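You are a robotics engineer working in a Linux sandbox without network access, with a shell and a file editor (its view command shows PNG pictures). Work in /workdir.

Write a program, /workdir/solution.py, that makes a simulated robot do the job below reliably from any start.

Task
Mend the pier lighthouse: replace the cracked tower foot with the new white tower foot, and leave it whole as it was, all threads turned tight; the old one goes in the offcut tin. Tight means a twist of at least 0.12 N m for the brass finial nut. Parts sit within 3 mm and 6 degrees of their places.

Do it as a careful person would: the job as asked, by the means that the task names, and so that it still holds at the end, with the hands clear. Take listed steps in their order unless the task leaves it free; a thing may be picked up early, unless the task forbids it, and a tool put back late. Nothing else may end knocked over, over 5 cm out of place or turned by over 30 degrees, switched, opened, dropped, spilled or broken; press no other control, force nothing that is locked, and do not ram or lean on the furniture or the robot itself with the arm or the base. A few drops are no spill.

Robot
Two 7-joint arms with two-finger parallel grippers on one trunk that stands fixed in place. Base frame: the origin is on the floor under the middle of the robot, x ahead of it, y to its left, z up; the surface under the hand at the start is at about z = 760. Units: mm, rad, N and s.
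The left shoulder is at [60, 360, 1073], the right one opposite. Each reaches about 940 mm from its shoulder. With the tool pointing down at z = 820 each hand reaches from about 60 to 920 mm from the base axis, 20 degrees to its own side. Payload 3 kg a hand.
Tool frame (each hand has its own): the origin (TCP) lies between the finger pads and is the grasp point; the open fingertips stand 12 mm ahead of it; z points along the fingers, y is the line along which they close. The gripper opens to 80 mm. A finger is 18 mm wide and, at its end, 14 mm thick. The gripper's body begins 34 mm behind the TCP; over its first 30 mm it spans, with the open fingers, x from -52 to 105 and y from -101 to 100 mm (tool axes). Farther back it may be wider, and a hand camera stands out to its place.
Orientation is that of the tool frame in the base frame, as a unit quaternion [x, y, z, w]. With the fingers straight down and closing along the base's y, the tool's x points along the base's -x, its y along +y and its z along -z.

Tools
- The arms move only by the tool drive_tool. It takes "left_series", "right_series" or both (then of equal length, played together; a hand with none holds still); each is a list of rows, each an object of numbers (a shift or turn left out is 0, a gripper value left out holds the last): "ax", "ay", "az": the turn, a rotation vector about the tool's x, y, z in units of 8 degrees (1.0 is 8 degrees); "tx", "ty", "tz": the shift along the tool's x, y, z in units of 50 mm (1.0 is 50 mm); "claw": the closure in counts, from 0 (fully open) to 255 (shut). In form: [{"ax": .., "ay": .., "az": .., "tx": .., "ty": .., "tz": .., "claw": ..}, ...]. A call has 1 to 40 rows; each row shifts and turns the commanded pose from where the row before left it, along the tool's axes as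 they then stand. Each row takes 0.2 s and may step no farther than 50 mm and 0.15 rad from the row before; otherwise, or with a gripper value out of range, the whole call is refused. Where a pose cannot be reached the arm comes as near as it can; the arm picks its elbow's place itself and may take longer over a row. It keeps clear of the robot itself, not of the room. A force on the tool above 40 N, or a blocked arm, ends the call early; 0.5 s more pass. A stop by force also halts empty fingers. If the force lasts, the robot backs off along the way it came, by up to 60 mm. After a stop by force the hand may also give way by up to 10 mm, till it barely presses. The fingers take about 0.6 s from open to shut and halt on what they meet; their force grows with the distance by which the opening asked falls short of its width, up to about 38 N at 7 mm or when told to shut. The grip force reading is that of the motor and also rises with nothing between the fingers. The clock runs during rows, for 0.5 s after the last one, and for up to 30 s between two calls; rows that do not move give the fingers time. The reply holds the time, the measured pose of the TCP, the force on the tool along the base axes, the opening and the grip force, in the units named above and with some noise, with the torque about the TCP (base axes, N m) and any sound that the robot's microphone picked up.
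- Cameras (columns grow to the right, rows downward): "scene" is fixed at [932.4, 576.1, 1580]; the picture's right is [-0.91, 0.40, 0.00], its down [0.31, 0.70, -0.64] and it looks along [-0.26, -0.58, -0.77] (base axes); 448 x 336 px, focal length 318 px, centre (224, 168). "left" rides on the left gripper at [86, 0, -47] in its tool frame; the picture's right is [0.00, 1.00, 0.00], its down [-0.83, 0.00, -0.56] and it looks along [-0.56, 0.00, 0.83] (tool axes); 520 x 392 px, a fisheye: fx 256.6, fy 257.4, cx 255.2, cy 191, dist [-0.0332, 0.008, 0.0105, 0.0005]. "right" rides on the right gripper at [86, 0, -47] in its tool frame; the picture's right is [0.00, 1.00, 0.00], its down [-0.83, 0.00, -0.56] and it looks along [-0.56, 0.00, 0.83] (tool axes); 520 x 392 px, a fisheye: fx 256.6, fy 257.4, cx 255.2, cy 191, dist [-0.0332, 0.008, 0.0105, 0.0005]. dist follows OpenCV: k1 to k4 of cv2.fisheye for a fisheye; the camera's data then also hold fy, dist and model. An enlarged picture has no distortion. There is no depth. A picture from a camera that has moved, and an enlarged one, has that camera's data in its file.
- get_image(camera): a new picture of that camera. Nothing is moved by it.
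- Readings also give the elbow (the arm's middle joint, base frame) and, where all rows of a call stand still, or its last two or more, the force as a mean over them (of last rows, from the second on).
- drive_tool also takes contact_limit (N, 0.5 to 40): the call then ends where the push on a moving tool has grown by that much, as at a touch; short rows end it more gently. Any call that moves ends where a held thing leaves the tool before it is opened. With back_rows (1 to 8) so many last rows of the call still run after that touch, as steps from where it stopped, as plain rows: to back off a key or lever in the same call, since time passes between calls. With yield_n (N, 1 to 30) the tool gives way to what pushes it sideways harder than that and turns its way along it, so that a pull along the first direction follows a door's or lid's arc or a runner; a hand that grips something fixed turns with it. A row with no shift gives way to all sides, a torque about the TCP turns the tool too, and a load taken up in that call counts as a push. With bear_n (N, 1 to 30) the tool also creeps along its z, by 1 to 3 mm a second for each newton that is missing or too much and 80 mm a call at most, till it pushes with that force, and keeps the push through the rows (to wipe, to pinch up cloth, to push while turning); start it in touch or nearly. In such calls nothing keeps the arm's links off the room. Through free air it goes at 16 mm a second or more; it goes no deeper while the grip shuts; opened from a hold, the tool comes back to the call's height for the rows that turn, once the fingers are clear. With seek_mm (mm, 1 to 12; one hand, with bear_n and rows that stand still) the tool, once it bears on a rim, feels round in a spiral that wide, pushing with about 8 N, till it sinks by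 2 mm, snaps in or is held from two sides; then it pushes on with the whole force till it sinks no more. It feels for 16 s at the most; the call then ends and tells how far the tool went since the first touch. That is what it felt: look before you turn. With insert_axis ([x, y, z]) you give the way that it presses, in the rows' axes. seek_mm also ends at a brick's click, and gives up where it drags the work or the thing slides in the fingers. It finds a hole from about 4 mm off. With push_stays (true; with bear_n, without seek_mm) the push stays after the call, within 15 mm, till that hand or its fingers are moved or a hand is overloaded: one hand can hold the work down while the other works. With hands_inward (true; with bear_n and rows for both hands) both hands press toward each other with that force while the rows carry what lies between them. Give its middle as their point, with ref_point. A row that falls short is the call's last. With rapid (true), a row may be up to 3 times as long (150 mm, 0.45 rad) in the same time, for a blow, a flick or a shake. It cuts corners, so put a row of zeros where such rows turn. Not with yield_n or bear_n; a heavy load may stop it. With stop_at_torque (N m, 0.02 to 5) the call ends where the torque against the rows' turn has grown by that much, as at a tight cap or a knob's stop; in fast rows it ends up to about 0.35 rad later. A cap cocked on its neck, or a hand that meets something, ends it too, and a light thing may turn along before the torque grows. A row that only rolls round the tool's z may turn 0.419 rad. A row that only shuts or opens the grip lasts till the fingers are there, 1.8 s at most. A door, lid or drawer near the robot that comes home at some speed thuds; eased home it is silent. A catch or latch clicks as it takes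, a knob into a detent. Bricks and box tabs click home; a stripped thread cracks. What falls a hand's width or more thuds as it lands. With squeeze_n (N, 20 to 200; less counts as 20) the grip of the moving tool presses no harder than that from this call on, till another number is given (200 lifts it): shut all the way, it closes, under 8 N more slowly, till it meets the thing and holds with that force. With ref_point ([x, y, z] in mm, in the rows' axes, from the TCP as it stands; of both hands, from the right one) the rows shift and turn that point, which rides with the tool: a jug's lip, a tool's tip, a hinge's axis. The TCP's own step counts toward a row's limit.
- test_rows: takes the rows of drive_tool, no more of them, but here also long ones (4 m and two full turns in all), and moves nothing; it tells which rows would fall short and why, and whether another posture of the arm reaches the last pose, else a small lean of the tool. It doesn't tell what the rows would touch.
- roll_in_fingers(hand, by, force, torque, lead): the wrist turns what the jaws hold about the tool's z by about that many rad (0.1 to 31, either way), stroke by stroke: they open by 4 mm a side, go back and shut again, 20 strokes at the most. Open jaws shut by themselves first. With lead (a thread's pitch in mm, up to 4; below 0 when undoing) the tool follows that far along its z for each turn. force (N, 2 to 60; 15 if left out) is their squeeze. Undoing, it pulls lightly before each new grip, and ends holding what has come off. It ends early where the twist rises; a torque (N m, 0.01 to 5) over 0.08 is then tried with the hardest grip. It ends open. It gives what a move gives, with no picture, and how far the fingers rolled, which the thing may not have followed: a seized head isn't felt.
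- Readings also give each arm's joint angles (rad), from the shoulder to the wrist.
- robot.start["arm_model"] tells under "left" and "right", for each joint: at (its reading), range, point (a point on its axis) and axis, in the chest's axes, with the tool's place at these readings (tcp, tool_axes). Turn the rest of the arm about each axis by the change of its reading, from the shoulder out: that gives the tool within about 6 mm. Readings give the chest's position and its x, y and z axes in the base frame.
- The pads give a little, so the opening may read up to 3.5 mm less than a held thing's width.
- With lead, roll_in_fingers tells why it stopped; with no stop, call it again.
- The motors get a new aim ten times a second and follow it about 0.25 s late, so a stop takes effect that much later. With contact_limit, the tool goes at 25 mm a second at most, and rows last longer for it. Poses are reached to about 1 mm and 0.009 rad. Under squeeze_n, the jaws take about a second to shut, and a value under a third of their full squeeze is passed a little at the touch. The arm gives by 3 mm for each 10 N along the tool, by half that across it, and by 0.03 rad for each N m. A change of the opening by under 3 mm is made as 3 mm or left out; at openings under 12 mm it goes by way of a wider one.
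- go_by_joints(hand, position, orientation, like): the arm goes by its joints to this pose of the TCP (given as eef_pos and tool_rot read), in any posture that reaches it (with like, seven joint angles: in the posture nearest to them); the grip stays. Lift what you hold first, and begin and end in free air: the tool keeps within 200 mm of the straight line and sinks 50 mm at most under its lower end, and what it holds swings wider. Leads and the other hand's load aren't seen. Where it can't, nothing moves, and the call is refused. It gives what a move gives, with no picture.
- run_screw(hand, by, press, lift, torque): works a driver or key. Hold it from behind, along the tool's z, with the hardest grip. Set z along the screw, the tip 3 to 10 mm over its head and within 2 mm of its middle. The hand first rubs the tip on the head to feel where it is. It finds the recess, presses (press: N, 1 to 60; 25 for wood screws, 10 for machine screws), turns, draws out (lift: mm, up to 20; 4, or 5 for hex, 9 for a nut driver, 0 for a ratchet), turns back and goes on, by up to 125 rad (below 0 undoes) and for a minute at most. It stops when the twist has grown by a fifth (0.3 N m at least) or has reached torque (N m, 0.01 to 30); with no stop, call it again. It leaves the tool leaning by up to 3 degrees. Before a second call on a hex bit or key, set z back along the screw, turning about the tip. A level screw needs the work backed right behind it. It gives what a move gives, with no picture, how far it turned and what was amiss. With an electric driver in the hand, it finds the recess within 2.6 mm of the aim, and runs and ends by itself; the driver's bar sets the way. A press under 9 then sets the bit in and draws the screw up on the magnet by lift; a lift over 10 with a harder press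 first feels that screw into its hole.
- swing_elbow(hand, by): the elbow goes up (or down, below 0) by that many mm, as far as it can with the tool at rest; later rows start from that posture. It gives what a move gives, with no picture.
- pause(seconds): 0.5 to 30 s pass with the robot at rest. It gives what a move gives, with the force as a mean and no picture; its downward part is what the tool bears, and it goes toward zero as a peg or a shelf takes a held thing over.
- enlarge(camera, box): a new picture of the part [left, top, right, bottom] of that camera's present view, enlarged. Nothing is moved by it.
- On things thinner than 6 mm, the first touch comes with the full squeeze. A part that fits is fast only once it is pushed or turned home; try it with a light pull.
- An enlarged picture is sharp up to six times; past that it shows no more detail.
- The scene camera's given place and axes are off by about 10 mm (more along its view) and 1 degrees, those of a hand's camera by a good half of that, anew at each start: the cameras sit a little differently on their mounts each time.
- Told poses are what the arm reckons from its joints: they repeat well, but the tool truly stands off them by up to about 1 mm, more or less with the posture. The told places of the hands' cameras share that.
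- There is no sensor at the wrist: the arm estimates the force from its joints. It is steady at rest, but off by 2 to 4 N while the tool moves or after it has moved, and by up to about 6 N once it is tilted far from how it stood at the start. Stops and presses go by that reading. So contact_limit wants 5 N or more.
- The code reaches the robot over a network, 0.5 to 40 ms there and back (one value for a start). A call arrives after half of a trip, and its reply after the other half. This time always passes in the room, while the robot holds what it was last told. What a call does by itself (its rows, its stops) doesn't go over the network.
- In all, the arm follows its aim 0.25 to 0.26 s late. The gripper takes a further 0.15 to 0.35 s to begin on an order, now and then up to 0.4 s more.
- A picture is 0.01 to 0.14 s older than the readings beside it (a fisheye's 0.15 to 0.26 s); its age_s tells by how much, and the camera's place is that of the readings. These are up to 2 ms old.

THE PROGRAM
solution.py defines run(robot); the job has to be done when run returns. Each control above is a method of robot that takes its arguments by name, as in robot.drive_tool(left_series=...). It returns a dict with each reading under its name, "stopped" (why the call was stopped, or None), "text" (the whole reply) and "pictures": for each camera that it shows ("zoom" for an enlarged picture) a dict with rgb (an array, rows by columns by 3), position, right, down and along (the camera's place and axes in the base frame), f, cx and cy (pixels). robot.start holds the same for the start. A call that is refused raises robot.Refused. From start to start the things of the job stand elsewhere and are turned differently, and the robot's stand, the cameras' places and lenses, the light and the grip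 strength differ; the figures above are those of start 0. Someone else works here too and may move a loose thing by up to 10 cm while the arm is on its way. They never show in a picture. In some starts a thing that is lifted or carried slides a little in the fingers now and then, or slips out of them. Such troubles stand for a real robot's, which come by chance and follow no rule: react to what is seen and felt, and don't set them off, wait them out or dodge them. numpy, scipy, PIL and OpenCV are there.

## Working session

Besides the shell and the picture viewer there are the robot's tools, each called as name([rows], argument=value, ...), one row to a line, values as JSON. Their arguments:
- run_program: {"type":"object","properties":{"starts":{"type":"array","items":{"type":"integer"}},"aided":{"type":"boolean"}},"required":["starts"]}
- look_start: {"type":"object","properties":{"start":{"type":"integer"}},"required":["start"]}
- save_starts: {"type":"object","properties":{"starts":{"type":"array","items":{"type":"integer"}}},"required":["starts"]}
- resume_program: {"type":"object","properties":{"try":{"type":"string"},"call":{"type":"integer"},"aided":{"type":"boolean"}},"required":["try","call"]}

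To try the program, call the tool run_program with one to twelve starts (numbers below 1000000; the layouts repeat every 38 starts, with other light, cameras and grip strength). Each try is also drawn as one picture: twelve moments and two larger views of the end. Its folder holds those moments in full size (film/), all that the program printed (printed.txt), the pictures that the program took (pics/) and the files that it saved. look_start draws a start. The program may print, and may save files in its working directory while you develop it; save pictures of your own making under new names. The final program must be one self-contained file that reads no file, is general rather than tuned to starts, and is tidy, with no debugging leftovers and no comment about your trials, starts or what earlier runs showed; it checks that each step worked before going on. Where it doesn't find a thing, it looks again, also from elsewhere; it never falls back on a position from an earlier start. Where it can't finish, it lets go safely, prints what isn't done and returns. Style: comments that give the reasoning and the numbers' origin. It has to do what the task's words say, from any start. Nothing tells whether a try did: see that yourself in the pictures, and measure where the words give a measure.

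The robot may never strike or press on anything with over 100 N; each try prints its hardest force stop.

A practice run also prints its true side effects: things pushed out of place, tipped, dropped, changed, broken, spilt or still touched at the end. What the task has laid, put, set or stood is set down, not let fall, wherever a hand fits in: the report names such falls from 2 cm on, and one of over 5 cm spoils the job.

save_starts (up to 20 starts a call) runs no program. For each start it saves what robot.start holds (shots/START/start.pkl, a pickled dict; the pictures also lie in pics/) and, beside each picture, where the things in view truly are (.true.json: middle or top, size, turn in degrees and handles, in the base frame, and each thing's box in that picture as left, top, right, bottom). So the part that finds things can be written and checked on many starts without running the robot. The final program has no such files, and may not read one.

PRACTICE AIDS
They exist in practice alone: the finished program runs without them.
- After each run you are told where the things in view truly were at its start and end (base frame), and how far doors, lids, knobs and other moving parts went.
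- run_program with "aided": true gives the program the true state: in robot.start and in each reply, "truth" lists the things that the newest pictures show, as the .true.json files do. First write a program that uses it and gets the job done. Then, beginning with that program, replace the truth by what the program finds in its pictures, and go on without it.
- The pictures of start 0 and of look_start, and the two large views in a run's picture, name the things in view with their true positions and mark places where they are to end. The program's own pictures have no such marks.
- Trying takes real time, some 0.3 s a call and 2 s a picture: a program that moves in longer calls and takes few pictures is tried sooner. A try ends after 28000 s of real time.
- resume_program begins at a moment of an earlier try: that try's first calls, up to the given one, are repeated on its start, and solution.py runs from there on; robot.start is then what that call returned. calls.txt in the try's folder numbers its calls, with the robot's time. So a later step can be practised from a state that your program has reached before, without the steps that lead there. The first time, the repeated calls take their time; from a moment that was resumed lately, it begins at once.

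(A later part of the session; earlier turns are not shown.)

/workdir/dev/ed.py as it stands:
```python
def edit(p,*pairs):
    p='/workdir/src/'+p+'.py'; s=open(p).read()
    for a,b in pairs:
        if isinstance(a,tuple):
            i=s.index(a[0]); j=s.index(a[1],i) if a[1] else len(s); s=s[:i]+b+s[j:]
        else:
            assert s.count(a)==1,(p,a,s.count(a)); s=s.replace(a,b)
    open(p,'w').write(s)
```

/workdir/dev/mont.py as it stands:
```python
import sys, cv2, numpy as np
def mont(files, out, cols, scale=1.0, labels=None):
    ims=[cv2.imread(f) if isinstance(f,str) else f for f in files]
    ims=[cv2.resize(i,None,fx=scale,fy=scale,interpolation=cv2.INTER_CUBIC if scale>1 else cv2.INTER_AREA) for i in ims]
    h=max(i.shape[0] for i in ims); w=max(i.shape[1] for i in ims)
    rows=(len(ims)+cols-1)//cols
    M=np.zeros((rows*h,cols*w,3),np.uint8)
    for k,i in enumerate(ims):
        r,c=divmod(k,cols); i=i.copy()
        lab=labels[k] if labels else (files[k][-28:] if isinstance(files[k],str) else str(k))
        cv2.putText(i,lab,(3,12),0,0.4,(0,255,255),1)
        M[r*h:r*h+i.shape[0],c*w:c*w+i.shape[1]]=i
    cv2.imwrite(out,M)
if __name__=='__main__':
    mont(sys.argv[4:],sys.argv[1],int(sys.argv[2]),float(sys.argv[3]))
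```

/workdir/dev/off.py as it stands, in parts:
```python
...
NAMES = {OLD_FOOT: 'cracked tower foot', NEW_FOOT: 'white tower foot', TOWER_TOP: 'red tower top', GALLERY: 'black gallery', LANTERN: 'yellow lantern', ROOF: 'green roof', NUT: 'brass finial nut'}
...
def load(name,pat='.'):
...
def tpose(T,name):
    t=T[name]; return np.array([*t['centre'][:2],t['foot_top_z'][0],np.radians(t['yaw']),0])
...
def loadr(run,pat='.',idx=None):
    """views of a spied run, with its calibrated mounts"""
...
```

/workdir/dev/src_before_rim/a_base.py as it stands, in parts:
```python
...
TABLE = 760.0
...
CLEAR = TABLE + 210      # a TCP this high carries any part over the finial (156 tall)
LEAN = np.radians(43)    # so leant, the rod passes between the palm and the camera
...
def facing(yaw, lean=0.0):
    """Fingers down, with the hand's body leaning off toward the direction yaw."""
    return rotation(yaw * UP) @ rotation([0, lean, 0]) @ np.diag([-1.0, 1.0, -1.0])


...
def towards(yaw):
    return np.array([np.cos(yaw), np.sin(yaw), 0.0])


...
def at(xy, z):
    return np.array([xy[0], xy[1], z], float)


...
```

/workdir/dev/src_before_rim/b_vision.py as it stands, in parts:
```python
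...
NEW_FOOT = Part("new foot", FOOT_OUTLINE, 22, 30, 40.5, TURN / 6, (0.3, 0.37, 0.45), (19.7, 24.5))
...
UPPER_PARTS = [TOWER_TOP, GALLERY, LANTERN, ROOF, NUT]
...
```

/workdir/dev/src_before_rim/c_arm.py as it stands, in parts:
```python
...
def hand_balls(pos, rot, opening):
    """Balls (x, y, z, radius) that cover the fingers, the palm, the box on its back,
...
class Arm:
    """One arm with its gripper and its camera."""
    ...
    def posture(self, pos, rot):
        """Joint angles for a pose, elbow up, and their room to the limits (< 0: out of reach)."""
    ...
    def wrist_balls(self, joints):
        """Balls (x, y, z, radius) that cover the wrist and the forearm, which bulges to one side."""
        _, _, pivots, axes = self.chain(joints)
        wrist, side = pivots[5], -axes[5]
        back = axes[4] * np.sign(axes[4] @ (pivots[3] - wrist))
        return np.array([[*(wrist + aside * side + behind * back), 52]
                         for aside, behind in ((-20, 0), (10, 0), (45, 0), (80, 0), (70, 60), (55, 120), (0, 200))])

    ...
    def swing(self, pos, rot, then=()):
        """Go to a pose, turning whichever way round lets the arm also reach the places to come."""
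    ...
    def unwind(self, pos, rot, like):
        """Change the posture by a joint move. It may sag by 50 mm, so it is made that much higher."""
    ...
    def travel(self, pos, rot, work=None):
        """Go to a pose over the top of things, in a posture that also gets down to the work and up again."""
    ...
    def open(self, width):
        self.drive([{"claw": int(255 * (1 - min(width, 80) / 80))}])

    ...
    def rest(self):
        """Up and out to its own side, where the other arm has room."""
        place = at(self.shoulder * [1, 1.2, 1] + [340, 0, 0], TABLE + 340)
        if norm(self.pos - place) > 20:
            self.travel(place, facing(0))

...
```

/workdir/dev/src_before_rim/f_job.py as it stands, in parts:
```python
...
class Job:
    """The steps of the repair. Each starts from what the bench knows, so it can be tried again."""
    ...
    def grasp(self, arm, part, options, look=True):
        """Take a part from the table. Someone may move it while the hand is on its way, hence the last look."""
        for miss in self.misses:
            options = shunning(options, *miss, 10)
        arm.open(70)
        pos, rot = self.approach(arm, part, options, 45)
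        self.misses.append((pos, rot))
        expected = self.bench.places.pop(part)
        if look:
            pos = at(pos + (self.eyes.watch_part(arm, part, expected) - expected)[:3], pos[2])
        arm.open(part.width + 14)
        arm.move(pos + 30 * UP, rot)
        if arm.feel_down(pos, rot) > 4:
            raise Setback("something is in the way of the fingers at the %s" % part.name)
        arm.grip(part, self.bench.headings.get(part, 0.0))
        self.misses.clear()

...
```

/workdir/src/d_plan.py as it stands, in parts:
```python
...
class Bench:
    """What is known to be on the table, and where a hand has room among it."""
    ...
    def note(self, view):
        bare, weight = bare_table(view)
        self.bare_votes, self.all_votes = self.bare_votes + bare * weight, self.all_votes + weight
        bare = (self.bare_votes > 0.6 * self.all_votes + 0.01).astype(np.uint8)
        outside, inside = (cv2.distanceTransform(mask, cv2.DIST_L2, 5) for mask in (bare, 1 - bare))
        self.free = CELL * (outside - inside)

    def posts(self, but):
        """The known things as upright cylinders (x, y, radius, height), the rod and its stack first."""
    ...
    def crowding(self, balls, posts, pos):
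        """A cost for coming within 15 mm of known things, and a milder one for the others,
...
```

```bash
cd /workdir && python3 - <<'E'
import pickle, numpy as np
np.set_printoptions(precision=1,suppress=True,linewidth=200)
L=pickle.load(open('runs/038_start3039/log.pkl','rb'))
for i in list(range(335,350))+list(range(377,390)):
    l=L[i]; r=l[2]
    print(i,l[4],l[5],np.array(r['right_eef_pos']),np.array(r['right_ft_force']),np.array(r['right_ft_torque']),np.round(r['right_joint angles'],2).tolist(),str(l[1].get('stopped'))[:100], [s for s in l[1].get('text','').split('\n') if 'reach' in s][:1])
T=L[340][3]
for n,t in T.items():
    if 'centre' in t: print(n,t['centre'],t.get('size'),t.get('yaw'))
E
```

```text
335 drive_tool {'right_series': 3, 'contact_limit': 18} [ 942.6 -216.1  834.8] [-1.  -3.8  2.1] [ 0.1 -0.   0.4] [2.85, -1.66, -1.89, 0.71, -1.24, 0.55, -3.34] None []
336 drive_tool {'right_series': 1} [ 942.6 -215.8  834.9] [-0.7 -3.3  1.6] [0.1 0.  0.3] [2.85, -1.66, -1.89, 0.71, -1.24, 0.55, -3.34] None []
337 enlarge {'camera': 'right', 'box': [179, 201, 322, 344]} [ 942.6 -215.8  834.9] [-0.7 -3.3  1.6] [0.1 0.  0.3] [2.85, -1.66, -1.89, 0.71, -1.24, 0.55, -3.34] None []
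338 drive_tool {'right_series': 1} [ 942.7 -215.8  834.9] [-0.6 -3.3  1.7] [0.1 0.  0.3] [2.85, -1.66, -1.89, 0.71, -1.24, 0.55, -3.34] None []
339 drive_tool {'right_series': 1} [ 941.1 -215.7  819.8] [-0.1 -3.4  3.4] [-0.   0.3  0.4] [2.86, -1.7, -1.88, 0.69, -1.23, 0.53, -3.38] None []
340 drive_tool {'right_series': 15, 'contact_limit': 9} [ 938.6 -216.8  809.8] [-1.3 -2.2  3.6] [0.  0.1 0.4] [2.86, -1.71, -1.88, 0.69, -1.24, 0.52, -3.38] None ['right hand out of reach, approached as far as the arm can: row 6 (row 6: joint 1, 2 at its end (1 is at the shoulder); short by 3.0 mm and 0.0 rad)']
341 drive_tool {'right_series': 1} [ 939.2 -217.1  812.1] [-0.1 -2.6  2.3] [0.  0.2 0.3] [2.86, -1.7, -1.89, 0.69, -1.25, 0.53, -3.36] None []
342 drive_tool {'right_series': 12, 'contact_limit': 9} [ 937.9 -216.2  805.5] [ 1.  -4.1  3.7] [0.2 0.3 0.5] [2.87, -1.71, -1.9, 0.68, -1.25, 0.52, -3.37] None ['right hand out of reach, approached as far as the arm can: row 5 (row 5: joint 1, 2 at its end (1 is at the shoulder); short by 3.0 mm and 0.0 rad)']
343 drive_tool {'right_series': 1} [ 937.8 -216.7  808.3] [ 1.7 -2.3  1.7] [0.1 0.2 0.3] [2.86, -1.71, -1.89, 0.69, -1.24, 0.52, -3.38] None []
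344 drive_tool {'right_series': 10, 'contact_limit': 9} [ 937.1 -216.5  802.9] [ 2.2 -2.5  3.2] [0.1 0.2 0.4] [2.86, -1.72, -1.89, 0.68, -1.24, 0.52, -3.38] None ['right hand out of reach, approached as far as the arm can: row 4 (row 4: joint 1, 2 at its end (1 is at the shoulder); short by 3.0 mm and 0.0 rad)']
345 drive_tool {'right_series': 1} [ 937.1 -216.7  804.1] [ 0.8 -3.5  2.9] [0.1 0.2 0.4] [2.86, -1.71, -1.9, 0.69, -1.25, 0.52, -3.36] None []
346 drive_tool {'right_series': 8, 'contact_limit': 9} [ 936.  -217.4  800.1] [ 0.6 -1.4  1.9] [-0.   0.1  0.3] [2.86, -1.72, -1.9, 0.69, -1.25, 0.51, -3.36] None ['right hand out of reach, approached as far as the arm can: row 4 (row 4: joint 1, 2 at its end (1 is at the shoulder); short by 4.0 mm and 0.0 rad)']
347 drive_tool {'right_series': 1} [ 935.9 -217.   801.4] [ 0.5 -0.9  3. ] [-0.   0.2  0.2] [2.85, -1.72, -1.89, 0.7, -1.25, 0.51, -3.38] None []
348 drive_tool {'right_series': 7, 'contact_limit': 9} [ 936.  -217.2  799.4] [-0.2 -2.7  1.8] [0.1 0.1 0.4] [2.86, -1.72, -1.89, 0.69, -1.24, 0.51, -3.38] None ['right hand out of reach, approached as far as the arm can: row 3 (row 3: joint 1, 2 at its end (1 is at the shoulder); short by 3.0 mm and 0.0 rad)']
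349 drive_tool {'right_series': 1} [ 936.  -217.2  799.4] [ 2.1 -3.7  2.3] [0.1 0.2 0.6] [2.86, -1.72, -1.9, 0.69, -1.25, 0.5, -3.38] None []
377 drive_tool {'right_series': 3, 'contact_limit': 18} [ 940.6 -214.1  835.5] [ 0.  -0.2  4.1] [-0.1  0.3  0.1] [2.86, -1.58, -2.01, 0.78, -1.72, 0.59, -2.48] None []
378 drive_tool {'right_series': 1} [ 940.7 -214.2  835.8] [-1.   0.5  2.1] [-0.2  0.   0.1] [2.86, -1.58, -2.01, 0.78, -1.72, 0.59, -2.48] None []
379 enlarge {'camera': 'right', 'box': [176, 198, 323, 345]} [ 940.7 -214.2  835.8] [-1.   0.5  2.1] [-0.2  0.   0.1] [2.86, -1.58, -2.01, 0.78, -1.72, 0.59, -2.48] None []
380 drive_tool {'right_series': 1} [ 940.7 -214.2  835.8] [-1.   0.5  2.2] [-0.2  0.   0.1] [2.86, -1.58, -2.01, 0.78, -1.72, 0.59, -2.48] None []
381 drive_tool {'right_series': 1} [ 940.9 -213.7  819.9] [ 0.8 -2.8  3.2] [0.1 0.1 0.3] [2.86, -1.69, -1.84, 0.74, -1.88, 0.63, -2.52] None []
382 drive_tool {'right_series': 15, 'contact_limit': 9} [ 938.4 -215.1  806.5] [ 0.2 -1.4  4.5] [0.  0.2 0.3] [2.86, -1.71, -1.85, 0.72, -1.88, 0.61, -2.52] None ['right hand out of reach, approached as far as the arm can: row 8 (row 8: joint 1, 2 at its end (1 is at the shoulder); short by 3.0 mm and 0.0 rad)']
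383 drive_tool {'right_series': 1} [ 938.3 -215.1  808.7] [ 0.4 -1.3  2.1] [0.  0.1 0.2] [2.86, -1.7, -1.85, 0.73, -1.88, 0.62, -2.52] None []
384 drive_tool {'right_series': 10, 'contact_limit': 9} [ 936.8 -214.4  801.9] [ 0.7 -2.9  2.5] [0.1 0.1 0.3] [2.86, -1.71, -1.85, 0.73, -1.89, 0.61, -2.51] None ['right hand out of reach, approached as far as the arm can: row 5 (row 5: joint 1, 2 at its end (1 is at the shoulder); short by 4.0 mm and 0.0 rad)']
385 drive_tool {'right_series': 1} [ 936.6 -214.7  803.9] [-0.3 -2.5  1.6] [ 0.1 -0.1  0.2] [2.85, -1.71, -1.85, 0.74, -1.89, 0.6, -2.5] None []
386 drive_tool {'right_series': 8, 'contact_limit': 9} [ 936.3 -215.1  799.1] [ 0.3 -1.4  3.6] [-0.   0.1  0.1] [2.86, -1.72, -1.85, 0.73, -1.89, 0.59, -2.5] None ['right hand out of reach, approached as far as the arm can: row 4 (row 4: joint 1, 2 at its end (1 is at the shoulder); short by 4.0 mm and 0.0 rad)']
387 drive_tool {'right_series': 1} [ 936.3 -215.5  801.4] [ 1.3 -1.1  3.8] [-0.1  0.2  0.1] [2.86, -1.71, -1.85, 0.73, -1.88, 0.61, -2.5] None []
388 drive_tool {'right_series': 7, 'contact_limit': 9} [ 935.5 -215.   798.9] [ 0.8 -0.7  4.4] [-0.1  0.3  0.2] [2.86, -1.71, -1.85, 0.73, -1.89, 0.61, -2.5] None ['right hand out of reach, approached as far as the arm can: row 3 (row 3: joint 1, 2 at its end (1 is at the shoulder); short by 3.0 mm and 0.0 rad)']
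389 drive_tool {'right_series': 1} [ 935.5 -215.1  798.9] [-0.2 -2.5  2.7] [0.1 0.1 0.3] [2.86, -1.72, -1.85, 0.73, -1.88, 0.61, -2.51] None []
model pier [801.0, -137.0, 832.0] [130.0, 64.0, 145.0] 153.0
white tower foot [947.0, -214.0, 778.0] [44.0, 44.0, 36.0] 113.0
red tower top [640.0, -500.0, 775.0] [37.0, 37.0, 30.0] -56.0
black gallery [640.0, -401.0, 768.0] [46.0, 46.0, 16.0] -163.0
yellow lantern [820.0, -261.0, 772.0] [26.0, 26.0, 24.0] 134.0
green roof [700.0, -340.0, 767.0] [34.0, 34.0, 15.0] 150.0
brass finial nut [740.0, -282.0, 770.0] [20.0, 20.0, 20.0] -96.0
cracked tower foot [850.0, 307.0, 782.0] [44.0, 44.0, 36.0] -119.0
model submarine [481.0, -15.0, 859.0] [150.0, 24.0, 34.0] 93.0
tiny mid-size delta jet [555.0, -309.0, 786.0] [22.0, 23.0, 10.0] 90.0
tiny swept-wing attack jet [556.0, -278.0, 786.0] [30.0, 24.0, 10.0] 89.0
plain light sprue rod [571.0, 60.0, 764.0] [31.0, 3.0, 3.0] 90.0
light runner with three pins [582.0, 45.0, 765.0] [47.0, 8.0, 4.0] 90.0
aircraft sprue [576.0, -256.0, 778.0] [147.0, 92.0, 37.0] 90.0
booklet cover [636.0, 70.0, 763.0] None None
tiny wide-winged bomber [553.0, -220.0, 788.0] [39.0, 20.0, 9.0] 90.0
dial [580.0, 410.0, 808.0] None None
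tiny wide delta jet [601.0, -310.0, 768.0] [25.0, 23.0, 10.0] 90.0
tiny short-winged fighter [602.0, -273.0, 768.0] [19.0, 23.0, 10.0] 90.0
tiny folded-wing radar plane [595.0, -203.0, 772.0] [20.0, 15.0, 9.0] 90.0
tiny narrow delta jet [603.0, -236.0, 769.0] [15.0, 24.0, 10.0] 90.0
sprue corner [603.0, -62.0, 762.0] [36.0, 15.0, 3.0] 90.0
dark runner with a middle pin [563.0, -195.0, 765.0] [45.0, 6.0, 4.0] 90.0
ship nameplate [534.0, -206.0, 786.0] [85.0, 19.0, 12.0] 90.0
sprue stub [592.0, -165.0, 762.0] [11.0, 9.0, 3.0] 90.0
tiny jet [910.0, -22.0, 764.0] [31.0, 24.0, 8.0] 90.0
spare runner [910.0, -20.0, 762.0] [84.0, 64.0, 4.0] 90.0
kitchen timer [580.0, 410.0, 777.0] [62.0, 62.0, 34.0] 90.0
model aircraft carrier [465.0, -204.0, 856.0] [563.0, 175.0, 144.0] 90.0
tiny radar housing [557.0, -321.0, 767.0] [13.0, 5.0, 14.0] 90.0
wooden display base [450.0, -219.0, 775.0] [633.0, 209.0, 30.0] 90.0
offcut tin [850.0, 310.0, 774.0] [130.0, 90.0, 28.0] 84.0
dusting brush [935.0, 320.0, 776.0] [173.0, 31.0, 31.0] 93.0
weighing tray [698.0, 480.0, 767.0] [180.0, 56.0, 14.0] 90.0
cork sanding block [910.0, 150.0, 772.0] [71.0, 36.0, 24.0] 98.0
microfibre cloth [847.0, 493.0, 763.0] None None
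tiny tow tractor [603.0, -134.0, 763.0] [4.0, 5.0, 7.0] 90.0
tiny forklift [582.0, -136.0, 765.0] [4.0, 7.0, 11.0] 90.0
dark runner with a side branch [588.0, -255.0, 762.0] [45.0, 7.0, 4.0] 90.0
plain dark runner [577.0, -248.0, 765.0] [41.0, 3.0, 3.0] 90.0
tug hull [765.0, -450.0, 770.0] [100.0, 36.0, 20.0] 95.0
long dark runner [569.0, -284.0, 765.0] [66.0, 4.0, 3.0] 90.0
destroyer hull [850.0, -450.0, 769.0] [200.0, 32.0, 18.0] 102.0
frigate hull [920.0, -440.0, 769.0] [170.0, 28.0, 18.0] 87.0
kitchen scale tare button [766.0, -625.0, 779.0] None None
kitchen scale [680.0, -680.0, 769.0] [170.0, 220.0, 18.0] 90.0
instruction booklet [636.0, 70.0, 761.0] [210.0, 148.0, 2.0] 89.0
stubby thick light offcut [610.0, 38.0, 765.0] [18.0, 6.0, 4.0] 90.0
thin dark sprue rod [608.0, 15.0, 764.0] [23.0, 3.0, 2.0] 90.0
```

View /workdir/runs/038_start3039/film.png

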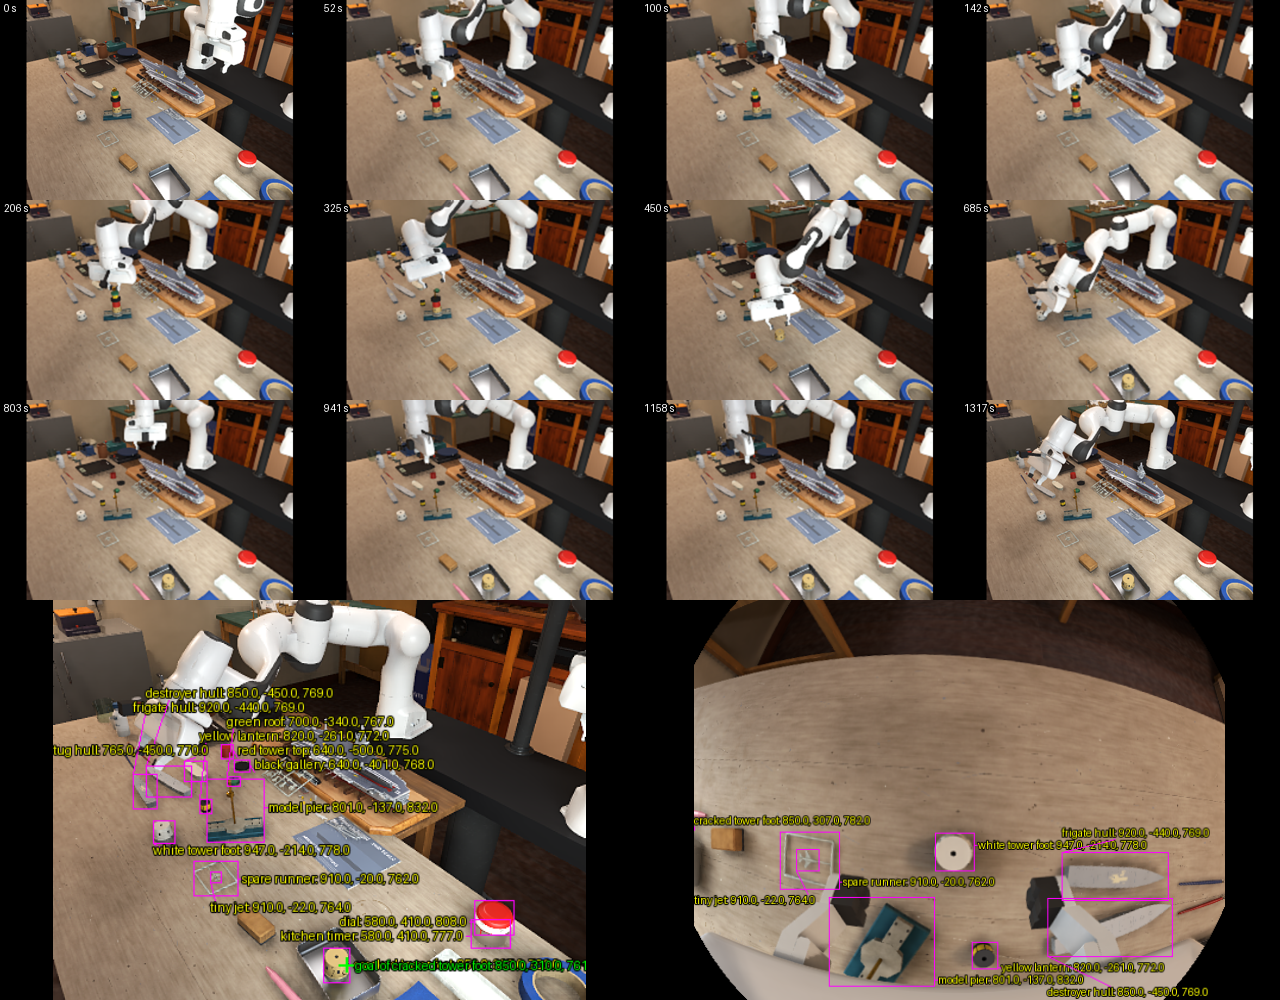

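```bash
cd /workdir && python3 - <<'E'
import pickle, numpy as np
np.set_printoptions(precision=1,suppress=True,linewidth=200)
L=pickle.load(open('runs/038_start3039/log.pkl','rb'))
print(L[0][1]['arm_model']['right']['range'])
last=None
for i,l in enumerate(L[:345]):
    r=l[2]; j=np.array(r['right_joint angles'])
    if last is None or abs(j[:3]-last[:3]).max()>0.45 or 326<i<336:
        print(i,l[0][:45],l[4],np.array(r['right_eef_pos']).round(),np.round(j,2).tolist(), l[1].get('text','')[:150].replace('\n',' ') if l[4]=='test_rows' else ''); last=j
E
```

```text
[[-2.86234, 2.86234], [-1.72788, 1.72788], [-2.86234, 2.86234], [0.10472, 3.03687], [-2.86234, 2.86234], [-0.57596, 3.12414], [-3.64774, 2.07694]]
0 : start [ 577. -335. 1110.] [0.03, -0.12, 0.02, 2.1, 0.0, 1.16, 0.04] 
5 survey/survey/find_tower/find_oblong/likely_p drive_tool [ 706. -144. 1031.] [0.21, 0.45, 0.13, 1.56, -0.07, 1.14, 0.36] 
14 survey/survey/find_tower/find_oblong/calibrat drive_tool [ 784. -145.  996.] [-0.09, 0.85, 0.62, 1.12, -0.48, 1.31, -2.98] 
22 survey/survey/find_tower/find_oblong/calibrat drive_tool [ 785. -146.  996.] [0.37, 0.76, -0.12, 1.14, 0.09, 1.25, 1.41] 
32 survey/survey/find_tin/find_oblong/likely_pla drive_tool [ 401. -432. 1101.] [-0.13, -0.65, -0.07, 2.6, -0.04, 1.2, -0.17] 
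63 survey/survey/find_part/likely_places/look_ov drive_tool [ 711. -137. 1031.] [0.15, 0.47, 0.22, 1.52, -0.11, 1.16, 0.39] 
77 take_off/take/lift_off:finial nut drive_tool [ 801. -137.  909.] [0.28, 0.93, 0.02, 1.06, -0.01, 1.16, 1.35] 
93 take_off/take/lift_off/unscrew/turn_nut:finia drive_tool [ 802. -137.  911.] [-0.09, 1.04, 0.7, 1.04, -0.63, 1.24, -3.09] 
95 take_off/take/lift_off/unscrew/grip_nut:finia drive_tool [ 801. -136.  910.] [0.3, 0.93, -0.0, 1.06, -0.0, 1.16, 1.54] 
100 take_off/take/lift_off/unscrew/turn_nut:finia drive_tool [ 800. -138.  912.] [-0.12, 1.06, 0.74, 1.05, -0.67, 1.25, -3.32] 
102 take_off/take/lift_off/unscrew/grip_nut:finia drive_tool [ 801. -137.  911.] [0.28, 0.92, 0.01, 1.08, -0.01, 1.15, 1.52] 
107 take_off/take/lift_off/unscrew/turn_nut:finia drive_tool [ 801. -137.  912.] [-0.12, 1.06, 0.75, 1.04, -0.68, 1.25, -3.33] 
109 take_off/take/lift_off/unscrew/grip_nut:finia drive_tool [ 802. -137.  911.] [0.3, 0.92, -0.02, 1.07, 0.02, 1.15, 1.51] 
114 take_off/take/lift_off/unscrew/turn_nut:finia drive_tool [ 801. -137.  913.] [-0.12, 1.07, 0.76, 1.03, -0.69, 1.27, -3.33] 
116 take_off/take/lift_off/unscrew/grip_nut:finia drive_tool [ 801. -136.  912.] [0.29, 0.92, 0.0, 1.06, -0.0, 1.16, 1.52] 
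121 take_off/take/lift_off/unscrew/turn_nut:finia drive_tool [ 802. -138.  914.] [-0.11, 1.05, 0.74, 1.04, -0.66, 1.26, -3.35] 
123 take_off/take/lift_off/unscrew/grip_nut:finia drive_tool [ 802. -137.  913.] [0.28, 0.93, 0.02, 1.05, -0.02, 1.17, 1.53] 
128 take_off/take/lift_off/unscrew/turn_nut:finia drive_tool [ 801. -138.  914.] [-0.12, 1.06, 0.75, 1.04, -0.68, 1.26, -3.33] 
130 take_off/take/lift_off/unscrew/grip_nut:finia drive_tool [ 802. -137.  914.] [0.28, 0.92, 0.01, 1.07, -0.02, 1.15, 1.53] 
135 take_off/take/lift_off/unscrew/turn_nut:finia drive_tool [ 801. -137.  915.] [-0.12, 1.06, 0.76, 1.03, -0.68, 1.27, -3.35] 
137 take_off/take/lift_off/unscrew/grip_nut:finia drive_tool [ 800. -137.  914.] [0.27, 0.91, 0.03, 1.08, -0.02, 1.15, 1.52] 
142 take_off/take/lift_off/unscrew/turn_nut:finia drive_tool [ 802. -136.  915.] [-0.11, 1.07, 0.76, 1.02, -0.68, 1.28, -3.34] 
144 take_off/take/lift_off/unscrew/grip_nut:finia drive_tool [ 801. -136.  915.] [0.27, 0.92, 0.04, 1.06, -0.02, 1.16, 1.53] 
149 take_off/take/lift_off/unscrew/turn_nut:finia drive_tool [ 802. -136.  915.] [-0.11, 1.06, 0.75, 1.03, -0.68, 1.27, -3.33] 
171 take_off/take/lift_off/approach:roof drive_tool [ 569. -251. 1021.] [-0.47, -0.03, 0.68, 2.24, 0.03, 0.93, -0.81] 
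173 take_off/take/lift_off/approach:roof drive_tool [ 803. -136.  969.] [-0.2, 0.86, 0.54, 1.27, 0.41, 1.0, 1.5] 
255 take_off/park/approach:red tower top drive_tool [ 578. -329. 1018.] [-0.52, -0.03, 0.58, 2.24, 0.02, 0.92, -0.8] 
259 take_off/park/approach:red tower top drive_tool [ 641. -501.  970.] [-0.4, 0.5, 0.42, 1.72, -0.82, 1.5, -0.74] 
273 discard/take/take/lift_off/approach:cracked f drive_tool [ 578. -327. 1020.] [-0.53, -0.03, 0.6, 2.24, 0.02, 0.93, -0.8] 
275 discard/take/take/lift_off/approach:cracked f drive_tool [ 800. -135.  971.] [-0.18, 0.84, 0.49, 1.28, 0.46, 1.01, 1.48] 
286 discard/take/park/approach:cracked foot drive_tool [820.  40. 970.] [0.92, 1.01, -0.71, 1.2, 1.36, 0.62, 2.08] 
300 discard/take/pick/grasp/approach/use:cracked  drive_tool [ 400. -431. 1099.] [0.68, -0.91, -0.72, 2.58, -0.56, 1.36, 0.3] 
327 discard/set_down/watch_part:cracked foot enlarge [ 399. -432. 1100.] [0.67, -0.9, -0.72, 2.58, -0.56, 1.36, 0.3] 
328 put_on/take/pick/grasp:new foot drive_tool [ 399. -432. 1100.] [0.67, -0.9, -0.72, 2.58, -0.56, 1.36, 0.3] 
329 put_on/take/pick/grasp/approach/use:new foot drive_tool [ 400. -432. 1100.] [0.67, -0.9, -0.72, 2.58, -0.56, 1.36, 0.3] 
330 put_on/take/pick/grasp/approach/use:new foot test_rows [ 400. -432. 1100.] [0.67, -0.9, -0.72, 2.58, -0.56, 1.36, 0.3] every row is in reach
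331 put_on/take/pick/grasp/approach/use:new foot drive_tool [ 400. -432. 1100.] [0.67, -0.9, -0.72, 2.58, -0.56, 1.36, 0.3] 
332 put_on/take/pick/grasp/approach:new foot test_rows [ 400. -432. 1100.] [0.67, -0.9, -0.72, 2.58, -0.56, 1.36, 0.3] right hand would fall short: row 10, 11, 12, 13, 14 (row 10: joint 7 at its end (1 is at the shoulder); short by 10.0 mm and 0.052 rad; another postur
333 put_on/take/pick/grasp/approach:new foot test_rows [ 400. -432. 1100.] [0.67, -0.9, -0.72, 2.58, -0.56, 1.36, 0.3] every row is in reach
334 put_on/take/pick/grasp/approach:new foot drive_tool [ 941. -217.  970.] [2.73, -1.44, -1.85, 0.91, -1.23, 0.69, -3.25] 
335 put_on/take/pick/grasp/approach:new foot drive_tool [ 943. -216.  835.] [2.85, -1.66, -1.89, 0.71, -1.24, 0.55, -3.34] 
```

```bash
cd /workdir && cat > dev/flip.py <<'E'
import pickle, numpy as np, glob, sys
for f in sorted(sum([glob.glob('/workdir/runs/%s_*/log.pkl'%r) for r in sys.argv[1:]],[])):
    L=pickle.load(open(f,'rb')); out=[]
    for h in ('right','left'):
        J=np.array([l[2][h+'_joint angles'] for l in L]); rg=np.array(L[0][1]['arm_model'][h]['range'])
        room=np.minimum(J-rg[:,0],rg[:,1]-J)
        out.append('%s |j1| %.2f flipped %3d minroom %s'%(h[0],abs(J[:,0]).max(),(abs(J[:,0])>1.6).sum(),np.round(room.min(0),2).tolist()))
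    print(f.split('/')[3],int(f.split('/')[3].split('start')[1])%38,len(L),out[0],'| L',out[1][:25],'oor',sum('out of reach' in l[1].get('text','') and l[4]=='drive_tool' for l in L),'gbj',sum(l[4]=='go_by_joints' for l in L),flush=True)
E
timeout 550 python3 dev/flip.py 038 035 034 | cut -c1-200
```

```text
038_start3039 37 956 r |j1| 2.87 flipped 622 minroom [-0.01, -0.01, 0.67, 0.43, 0.92, 1.03, -0.0] | L l |j1| 0.50 flipped   0 m oor 74 gbj 0
038_start3040 0 684 r |j1| 0.57 flipped   0 minroom [2.29, 0.28, 2.01, 0.42, 1.02, 0.76, 0.05] | L l |j1| 0.55 flipped   0 m oor 0 gbj 0
038_start3045 5 558 r |j1| 0.69 flipped   0 minroom [2.17, 0.67, 2.13, 0.37, 2.12, 1.04, 0.24] | L l |j1| 0.47 flipped   0 m oor 0 gbj 0
038_start3051 11 569 r |j1| 0.54 flipped   0 minroom [2.32, 0.63, 1.65, 0.43, 0.41, 0.58, 0.27] | L l |j1| 0.50 flipped   0 m oor 0 gbj 0
038_start3057 17 626 r |j1| 0.67 flipped   0 minroom [2.19, 0.41, 1.98, 0.42, 1.2, 0.76, 0.21] | L l |j1| 0.54 flipped   0 m oor 0 gbj 0
038_start3067 27 560 r |j1| 0.90 flipped   0 minroom [1.96, 0.7, 1.91, 0.16, 2.13, 0.87, 0.29] | L l |j1| 0.50 flipped   0 m oor 0 gbj 0
038_start3068 28 595 r |j1| 0.90 flipped   0 minroom [1.96, 0.71, 1.31, 0.42, 0.49, 0.84, 0.12] | L l |j1| 0.39 flipped   0 m oor 0 gbj 0
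038_start3070 30 575 r |j1| 0.94 flipped   0 minroom [1.93, 0.65, 1.3, 0.42, 0.74, 0.94, 0.27] | L l |j1| 0.56 flipped   0 m oor 0 gbj 0
038_start3074 34 567 r |j1| 2.62 flipped 246 minroom [0.24, 0.43, 0.38, 0.37, 0.56, 1.17, 0.04] | L l |j1| 0.38 flipped   0 m oor 0 gbj 0
038_start3077 37 859 r |j1| 0.46 flipped   0 minroom [2.41, 0.11, 2.02, 0.42, 0.48, 0.46, 0.06] | L l |j1| 0.59 flipped   0 m oor 0 gbj 0
038_start3078 0 708 r |j1| 0.58 flipped   0 minroom [2.28, 0.43, 1.9, 0.43, 1.35, 0.88, 0.07] | L l |j1| 0.52 flipped   0 m oor 0 gbj 0
038_start3095 17 652 r |j1| 0.72 flipped   0 minroom [2.14, 0.4, 1.95, 0.43, 1.08, 0.65, 0.13] | L l |j1| 0.47 flipped   0 m oor 0 gbj 0
```

```bash
cd /workdir/dev && cp -r ../src src_before_flip && python3 - <<'E'
from ed import edit
edit('c_arm',("""        if not any(detour() and self.swing(pos, rot, (work, at(work, pos[2]))) for detour in detours):
            raise Blocked""","""        def arrive():
            return any(detour() and self.swing(pos, rot, (work, at(work, pos[2]))) for detour in detours)

        arrived = arrive()
        # An elbow that passes over the shoulder can take the first joint half a turn round, to the end of
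        # its range. At the hub the upper arm stands upright, so there it turns back with the hand at rest.
        if abs(self.joints[0]) > 2:
            self.swing(*hub)
            self.unwind(*hub, self.posture(*hub)[0])
            arrived = arrive()
        if not arrived:
            raise Blocked"""),
("""                   lambda: self.unwind(hub[0], rot, self.posture(work, rot)[0]))
""","""                   lambda: self.unwind(hub[0], rot, self.posture(work, rot)[0]))

"""))
E
cd /workdir && sed -i 's/something is in the way of the fingers at the %s/the fingers didn'"'"'t get down to the %s/' src/f_job.py && grep -n "get down to" src/f_job.py && cat dev/build.sh && cat > dev/fliptest.py <<'E'


def run(robot):
    np.set_printoptions(precision=2, suppress=True, linewidth=200)
    class Log:
        start, Refused = robot.start, robot.Refused
        def __getattr__(s, name):
            def f(**k):
                try: r = getattr(robot, name)(**k)
                except robot.Refused as e: print('  refused', name, e); raise
                if name == 'test_rows': print('  test', r['text'][:90])
                else: print(' ', name, r['time'], np.array(r['right_eef_pos']).round(), np.array(r['right_joint angles']), r['stopped'], 'out of reach' in r['text'])
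                return r
            return f
    arm = Arm(Log(), 'right')
    for like, goal, yaw in (([0.67, -0.9, -0.72, 2.58, -0.56, 1.36, 0.3], (942, -216, 790), -150), ([-0.9, -0.9, 0.72, 2.58, 0.56, 1.36, -0.3], (850, -100, 850), -120), ([0.9, -1.1, -0.9, 2.58, -0.7, 1.36, 0.3], (750, -300, 790), 150)):
        print('to rest')
        arm.travel(np.array([400., -432, 1100]), facing(0))
        arm.unwind(np.array([400., -432, 1100]), facing(0), np.array(like))
        print('out')
        goal = np.array(goal, float)
        arm.travel(at(goal, CLEAR), facing(np.radians(yaw), LEAN), goal)
E
dev/build.sh dev/fliptest.py
```

```text
110:            raise Setback("the fingers didn't get down to the %s" % part.name)
161:            raise Setback("the fingers didn't get down to the %s" % part.name)
#!/bin/bash
cd /workdir; cat src/a_base.py src/b_vision.py src/b2_fit.py src/b3_shapes.py src/b4_find.py src/c_arm.py src/d_plan.py src/e_survey.py src/f_job.py "$@" > solution.py; python3 -m py_compile solution.py && wc -l solution.py; python3 -m pyflakes solution.py 2>/dev/null | head
1425 solution.py
```

run_program(starts=[3039], aided=true)

```text
start 3039: the program ran to its end; ended at 47 s after 31 calls; force stops 0; side effects: none; picture: runs/039_start3039/film.png
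truly, at the start (base frame, mm): model pier middle [801.0, -138.0, 832.0], turned 152.0 degrees; white tower foot middle [947.0, -214.0, 778.0], turned 113.0 degrees; red tower top middle [801.0, -138.0, 833.0], turned 152.0 degrees; black gallery middle [801.0, -138.0, 856.0], turned 152.0 degrees; yellow lantern middle [801.0, -138.0, 869.0], turned 152.0 degrees; green roof middle [801.0, -138.0, 888.0], turned 152.0 degrees; brass finial nut middle [801.0, -138.0, 906.0], turned 152.0 degrees; cracked tower foot middle [801.0, -138.0, 800.0], turned 152.0 degrees; offcut tin top [850.0, 310.0, 761.0], turned 90.0 degrees; model submarine middle [481.0, -15.0, 859.0], turned 93.0 degrees; tiny mid-size delta jet middle [555.0, -309.0, 786.0], turned 90.0 degrees; tiny swept-wing attack jet middle [556.0, -278.0, 786.0], turned 89.0 degrees; plain light sprue rod middle [571.0, 60.0, 764.0], turned 90.0 degrees; light runner with three pins middle [582.0, 45.0, 765.0], turned 90.0 degrees; aircraft sprue middle [576.0, -256.0, 778.0], turned 90.0 degrees; booklet cover middle [636.0, 70.0, 763.0], turned to -0.0 degrees (shut 0.0, open 180.0)
truly, at the end (base frame, mm): model pier middle [801.0, -138.0, 832.0], turned 152.0 degrees; white tower foot middle [947.0, -214.0, 778.0], turned 113.0 degrees; red tower top middle [801.0, -138.0, 833.0], turned 152.0 degrees; black gallery middle [801.0, -138.0, 856.0], turned 152.0 degrees; yellow lantern middle [801.0, -138.0, 869.0], turned 152.0 degrees; green roof middle [801.0, -138.0, 888.0], turned 152.0 degrees; brass finial nut middle [801.0, -138.0, 906.0], turned 152.0 degrees; cracked tower foot middle [801.0, -138.0, 800.0], turned 152.0 degrees; offcut tin top [850.0, 310.0, 761.0], turned 90.0 degrees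; tug hull middle [765.0, -450.0, 770.0], turned 95.0 degrees; tiny wide delta jet middle [601.0, -310.0, 768.0], turned 90.0 degrees; tiny short-winged fighter middle [602.0, -273.0, 768.0], turned 90.0 degrees; tiny narrow delta jet middle [603.0, -236.0, 769.0], turned 90.0 degrees; aircraft sprue middle [576.0, -256.0, 778.0], turned 90.0 degrees; destroyer hull middle [850.0, -450.0, 769.0], turned 102.0 degrees; dark runner with a side branch middle [588.0, -255.0, 762.0], turned 90.0 degrees
truly, parts that move: booklet cover turns from 0 (shut) to 180 (open) degrees: -0 at the start, -0 to -0 on the way, -0 at the end; dial turns from 0 (shut) to 355 (open) degrees: 0 at the start, 0 to 0 on the way, 0 at the end
to rest
  test every row is in reach
  drive_tool 1.6 [ 399. -432. 1100.] [-0.08 -0.67 -0.12  2.62 -0.07  1.19 -0.14] None False
  test every row is in reach
  drive_tool 2.3 [ 400. -432. 1100.] [-0.08 -0.66 -0.12  2.61 -0.08  1.19 -0.14] None False
  go_by_joints 4.2 [ 400. -432. 1100.] [ 0.62 -0.87 -0.68  2.58 -0.52  1.33  0.27] None False
out
  test right hand would fall short: row 10, 11, 12, 13, 14 (row 10: joint 7 at its end (1 is at t
  test every row is in reach
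  drive_tool 10.2 [ 941. -216.  967.] [-0.1   1.07  0.42  1.   -0.05  0.44 -3.64] None False
to rest
  drive_tool 10.9 [ 941. -216.  970.] [-0.1   1.07  0.43  1.   -0.04  0.43 -3.64] None False
  test right hand would fall short: row 3, 4, 5, 6, 7, 8, 9, 10, 11, 12 (row 3: joint 2, 7 at its
  test every row is in reach
  drive_tool 16.9 [ 401. -432. 1102.] [ 0.26 -0.72 -0.41  2.6  -0.28  1.23  0.04] None False
  test every row is in reach
  drive_tool 17.7 [ 401. -432. 1102.] [ 0.27 -0.72 -0.41  2.59 -0.28  1.24  0.04] None False
  go_by_joints 20.3 [ 400. -432. 1100.] [-0.85 -0.78  0.55  2.59  0.39  1.27 -0.57] None False
out
  test every row is in reach
  drive_tool 24.0 [ 850. -101.  970.] [-0.12  0.89  0.56  1.32  0.29  0.54  2.02] None False
to rest
  test every row is in reach
  drive_tool 27.8 [ 398. -430. 1096.] [-0.53 -0.7   0.28  2.63  0.2   1.19 -0.38] None False
  test every row is in reach
  drive_tool 28.6 [ 398. -430. 1096.] [-0.53 -0.7   0.29  2.62  0.19  1.19 -0.38] None False
  go_by_joints 31.4 [ 400. -432. 1100.] [ 0.78 -0.98 -0.79  2.56 -0.64  1.42  0.38] None False
out
  test every row is in reach
  drive_tool 36.0 [ 749. -298.  970.] [ 2.3  -0.77 -1.98  1.92 -1.72  0.96 -1.42] None False
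  test every row is in reach
  drive_tool 39.6 [ 580. -367. 1018.] [ 1.58 -0.61 -1.48  2.2  -0.69  1.1  -0.3 ] None False
  test every row is in reach
  drive_tool 40.4 [ 580. -367. 1020.] [ 1.58 -0.61 -1.48  2.2  -0.68  1.11 -0.3 ] None False
  go_by_joints 43.7 [ 580. -366. 1020.] [ 0.05 -0.02 -0.06  2.24 -0.    0.93 -0.78] None False
  test every row is in reach
  drive_tool 47.3 [ 750. -300.  970.] [ 0.07  0.39  0.03  1.94 -1.23  0.44 -1.47] None False
```

```bash
cd /workdir && ls -d runs/*/log.pkl | wc -l; for r in runs/0{2,3}*; do s=${r##*start}; m=$((s%38)); if [ $m = 0 -o $m = 17 -o $m = 37 ]; then echo "$r $m $(cat $r/out.txt 2>/dev/null | grep 'pick/grasp/approach:new foot' | head -2 | sed 's/.*new foot//' | tr '\n' ' ')"; fi; done; df -h /workdir | tail -1
```

```text
176
runs/020_start0 0 
runs/020_start113 37 
runs/020_start17 17 
runs/023_start113 37 
runs/025_start227 37  [ 941. -217.  790.] -165 j4 0.81 
runs/026_start304 0  [ 916. -246.  790.] -135 j4 1.01 
runs/026_start321 17  [ 925. -278.  790.] -135 j4 0.93 
runs/026_start341 37  [ 942. -216.  790.] -165 j4 0.81 
runs/027_start1005 17 
runs/027_start342 0 
runs/027_start359 17 
runs/027_start379 37 
runs/028_start379 37  [ 943. -217.  790.] -165 j4 0.78 
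runs/029_start380 0 
runs/029_start397 17  [ 926. -278.  790.] -135 j4 0.93 
runs/029_start417 37  [ 942. -216.  790.] -165 j4 0.79 
runs/030_start3001 37  [ 942. -216.  790.] -165 j4 0.78 
runs/030_start3002 0  [ 916. -247.  790.] -135 j4 1.02 
runs/030_start380 0  [ 915. -247.  790.] -135 j4 1.02 
runs/030_start418 0  [ 916. -247.  790.] -135 j4 1.01 
runs/030_start435 17  [ 925. -276.  790.] -165 j4 1.02 
runs/030_start455 37  [ 941. -215.  790.] -165 j4 0.79 
runs/031_start418 0  [ 916. -247.  790.] -135 j4 1.01 
runs/031_start455 37  [ 942. -216.  790.] -165 j4 0.81 
runs/031_start456 0  [ 915. -246.  790.] -135 j4 1.01 
runs/031_start473 17  [ 925. -276.  790.] -135 j4 0.85 
runs/031_start493 37  [ 942. -216.  790.] -165 j4 0.79 
runs/033_start3019 17  [ 920. -278.  790.] -165 j4 1.07 
runs/036_start3019 17  [ 925. -278.  790.] -165 j4 1.03 
runs/037_start3002 0  [ 916. -248.  790.] -135 j4 1.02 
runs/037_start3019 17  [ 925. -278.  790.] -165 j4 1.04 
runs/038_start3039 37  [ 942. -216.  790.] -150 j4 0.71  [ 940. -214.  790.] -175 j4 0.78 
runs/038_start3040 0  [ 915. -247.  790.] -135 j4 1.01 
runs/038_start3057 17  [ 925. -276.  790.] 180 j4 1.05 
runs/038_start3077 37  [ 941. -217.  790.] -150 j4 0.79 
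runs/038_start3078 0  [ 915. -247.  790.] -135 j4 1.02 
runs/038_start3095 17  [ 924. -277.  790.] 180 j4 1.04 
runs/039_start3039 37 
/dev/vda        252G   22G   60G  27% /
```

```bash
cd /workdir && export OMP_NUM_THREADS=1 OPENBLAS_NUM_THREADS=1 && cat > dev/footplan.py <<'E'
import sys; sys.path.insert(0,'/workdir/dev')
from off import *
np.set_printoptions(precision=2,suppress=True,linewidth=200)
class Rb: pass
for r in sys.argv[1:]:
    L=pickle.load(open('/workdir/runs/%s/log.pkl'%r,'rb')); rb=Rb(); rb.start=L[0][1]; job=Job(rb)
    k=[i for i,l in enumerate(L) if l[0].startswith('take_off')][0]; V=job.first_views+[v for v in loadr(r,'look_over') if v.i<k]
    k2=[i for i,l in enumerate(L) if l[0].startswith('put_on')][0]; T=L[k2][3]
    b=Bench(); [b.note(v) for v in V]; b.pier,b.tin=tpose(T,'model pier'),tpose(T,'offcut tin'); b.stack=[]
    for p in [NEW_FOOT,*UPPER_PARTS]: b.places[p]=tpose(T,NAMES[p])
    print(r,b.pier[:2],{p.name:b.places[p][:2].round().tolist() for p in b.places}); arm=job.arms[0]; posts=b.posts(NEW_FOOT)
    for yaw in range(135,240,15):
        rot=facing(np.radians(yaw),LEAN); pos=at(b.places[NEW_FOOT],TABLE+30)+6*towards(np.radians(yaw)); j,room=arm.posture(pos,rot)
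        print(yaw,'hand %.1f wrist %.1f room %.2f'%(b.crowding(hand_balls(pos,rot,58),posts,pos),3*b.crowding(arm.wrist_balls(j),posts,pos),room),j)
    for i,l in enumerate(L):
        if l[0].endswith('grasp:new foot') and l[5].get('contact_limit')==9: print(i,np.array(l[2]['right_eef_pos']),np.array(l[2]['right_joint angles'])); break
E
python3 dev/footplan.py 038_start3039 038_start3077 038_start3040 038_start3057 2>&1 | cut -c1-250
```

```text
038_start3039 [ 801. -137.] {'new foot': [947.0, -214.0], 'red tower top': [640.0, -500.0], 'gallery': [640.0, -401.0], 'lantern': [820.0, -261.0], 'roof': [700.0, -340.0], 'finial nut': [740.0, -282.0]}
135 hand 80.0 wrist 0.0 room -1.00 [ 0.03 -0.12  0.02  2.1   0.    1.16  0.04]
150 hand 605.8 wrist 0.0 room -1.00 [ 0.03 -0.12  0.02  2.1   0.    1.16  0.04]
165 hand 212.7 wrist 0.0 room 0.06 [ 0.26  1.57 -0.28  0.46 -0.27  0.49 -2.32]
180 hand 5.1 wrist 0.0 room 0.26 [ 0.15  1.46  0.01  0.68 -0.41  0.28 -2.65]
195 hand 3.8 wrist 0.0 room 0.23 [-0.02  1.5   0.4   0.68 -0.51  0.27 -3.1 ]
210 hand 0.3 wrist 0.0 room 0.04 [-0.11  1.62  0.8   0.56 -0.57  0.43 -3.61]
225 hand 0.0 wrist 0.0 room -1.00 [ 0.03 -0.12  0.02  2.1   0.    1.16  0.04]
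340 [ 938.6 -216.8  809.8] [ 2.86 -1.71 -1.88  0.69 -1.24  0.52 -3.38]
038_start3077 [ 801. -139.] {'new foot': [946.0, -214.0], 'red tower top': [801.0, 20.0], 'gallery': [862.0, -301.0], 'lantern': [660.0, -400.0], 'roof': [700.0, -339.0], 'finial nut': [741.0, -280.0]}
135 hand 81.3 wrist 0.0 room -1.00 [ 0.05 -0.19 -0.02  2.06 -0.    1.26  0.04]
150 hand 656.9 wrist 0.0 room -1.00 [ 0.05 -0.19 -0.02  2.06 -0.    1.26  0.04]
165 hand 257.3 wrist 0.0 room 0.11 [ 0.26  1.53 -0.25  0.53 -0.33  0.46 -2.29]
180 hand 4.2 wrist 0.0 room 0.28 [ 0.14  1.45  0.01  0.7  -0.42  0.27 -2.63]
195 hand 2.4 wrist 0.0 room 0.23 [-0.02  1.49  0.4   0.7  -0.52  0.26 -3.09]
210 hand 0.1 wrist 0.0 room 0.06 [-0.13  1.61  0.81  0.59 -0.59  0.42 -3.59]
225 hand 0.0 wrist 0.0 room -1.00 [ 0.05 -0.19 -0.02  2.06 -0.    1.26  0.04]
508 [ 940.1 -216.   789.7] [-0.14  1.61  0.83  0.6  -0.62  0.42 -3.57]
038_start3040 [ 759. -170.] {'new foot': [915.0, -247.0], 'red tower top': [580.0, -520.0], 'gallery': [780.0, 40.0], 'lantern': [760.0, -340.0], 'roof': [661.0, -361.0], 'finial nut': [781.0, -40.0]}
135 hand 18.5 wrist 2605.6 room 0.23 [ 0.31  1.42 -0.23  0.65 -0.62  0.8  -1.67]
150 hand 317.2 wrist 7.6 room 0.46 [ 0.24  1.27 -0.13  0.94 -0.82  0.5  -1.74]
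165 hand 138.5 wrist 0.0 room 0.50 [ 0.18  1.23 -0.11  1.04 -0.82  0.26 -1.96]
180 hand 4.3 wrist 0.0 room 0.49 [ 0.06  1.24  0.03  1.08 -0.75  0.1  -2.36]
195 hand 4.6 wrist 0.9 room 0.41 [-0.18  1.31  0.42  1.07 -0.81  0.12 -2.85]
210 hand 3.5 wrist 11.4 room 0.26 [-0.38  1.46  0.82  1.04 -0.84  0.27 -3.37]
225 hand 0.8 wrist 0.0 room 0.42 [ 0.18  1.28 -0.18  0.91  1.18  0.62  1.65]
349 [ 914.5 -246.6  788.9] [-0.06  1.31  0.31  0.92  0.55  0.47  1.86]
038_start3057 [ 787. -186.] {'new foot': [925.0, -277.0], 'red tower top': [621.0, -540.0], 'gallery': [758.0, -338.0], 'lantern': [821.0, -40.0], 'roof': [639.0, -399.0], 'finial nut': [700.0, -300.0]}
135 hand 252.7 wrist 525.0 room 0.12 [ 0.28  1.49 -0.3   0.54 -0.5   0.8  -1.75]
150 hand 571.3 wrist 0.0 room 0.43 [ 0.2   1.29 -0.14  0.89 -0.78  0.49 -1.8 ]
165 hand 54.8 wrist 0.0 room 0.47 [ 0.13  1.26 -0.1   1.   -0.76  0.25 -2.06]
180 hand 4.0 wrist 0.0 room 0.46 [-0.01  1.27  0.09  1.03 -0.71  0.12 -2.48]
195 hand 3.9 wrist 6.9 room 0.37 [-0.24  1.36  0.49  1.02 -0.78  0.15 -2.97]
210 hand 3.3 wrist 0.0 room 0.24 [ 0.25  1.29 -0.28  0.93  1.27  0.46  1.84]
225 hand 2.6 wrist 0.0 room 0.39 [ 0.13  1.33 -0.18  0.81  1.13  0.66  1.68]
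339 [ 924.4 -276.4  790.3] [-0.08  1.31  0.22  0.96 -0.9   0.18 -2.41]
```

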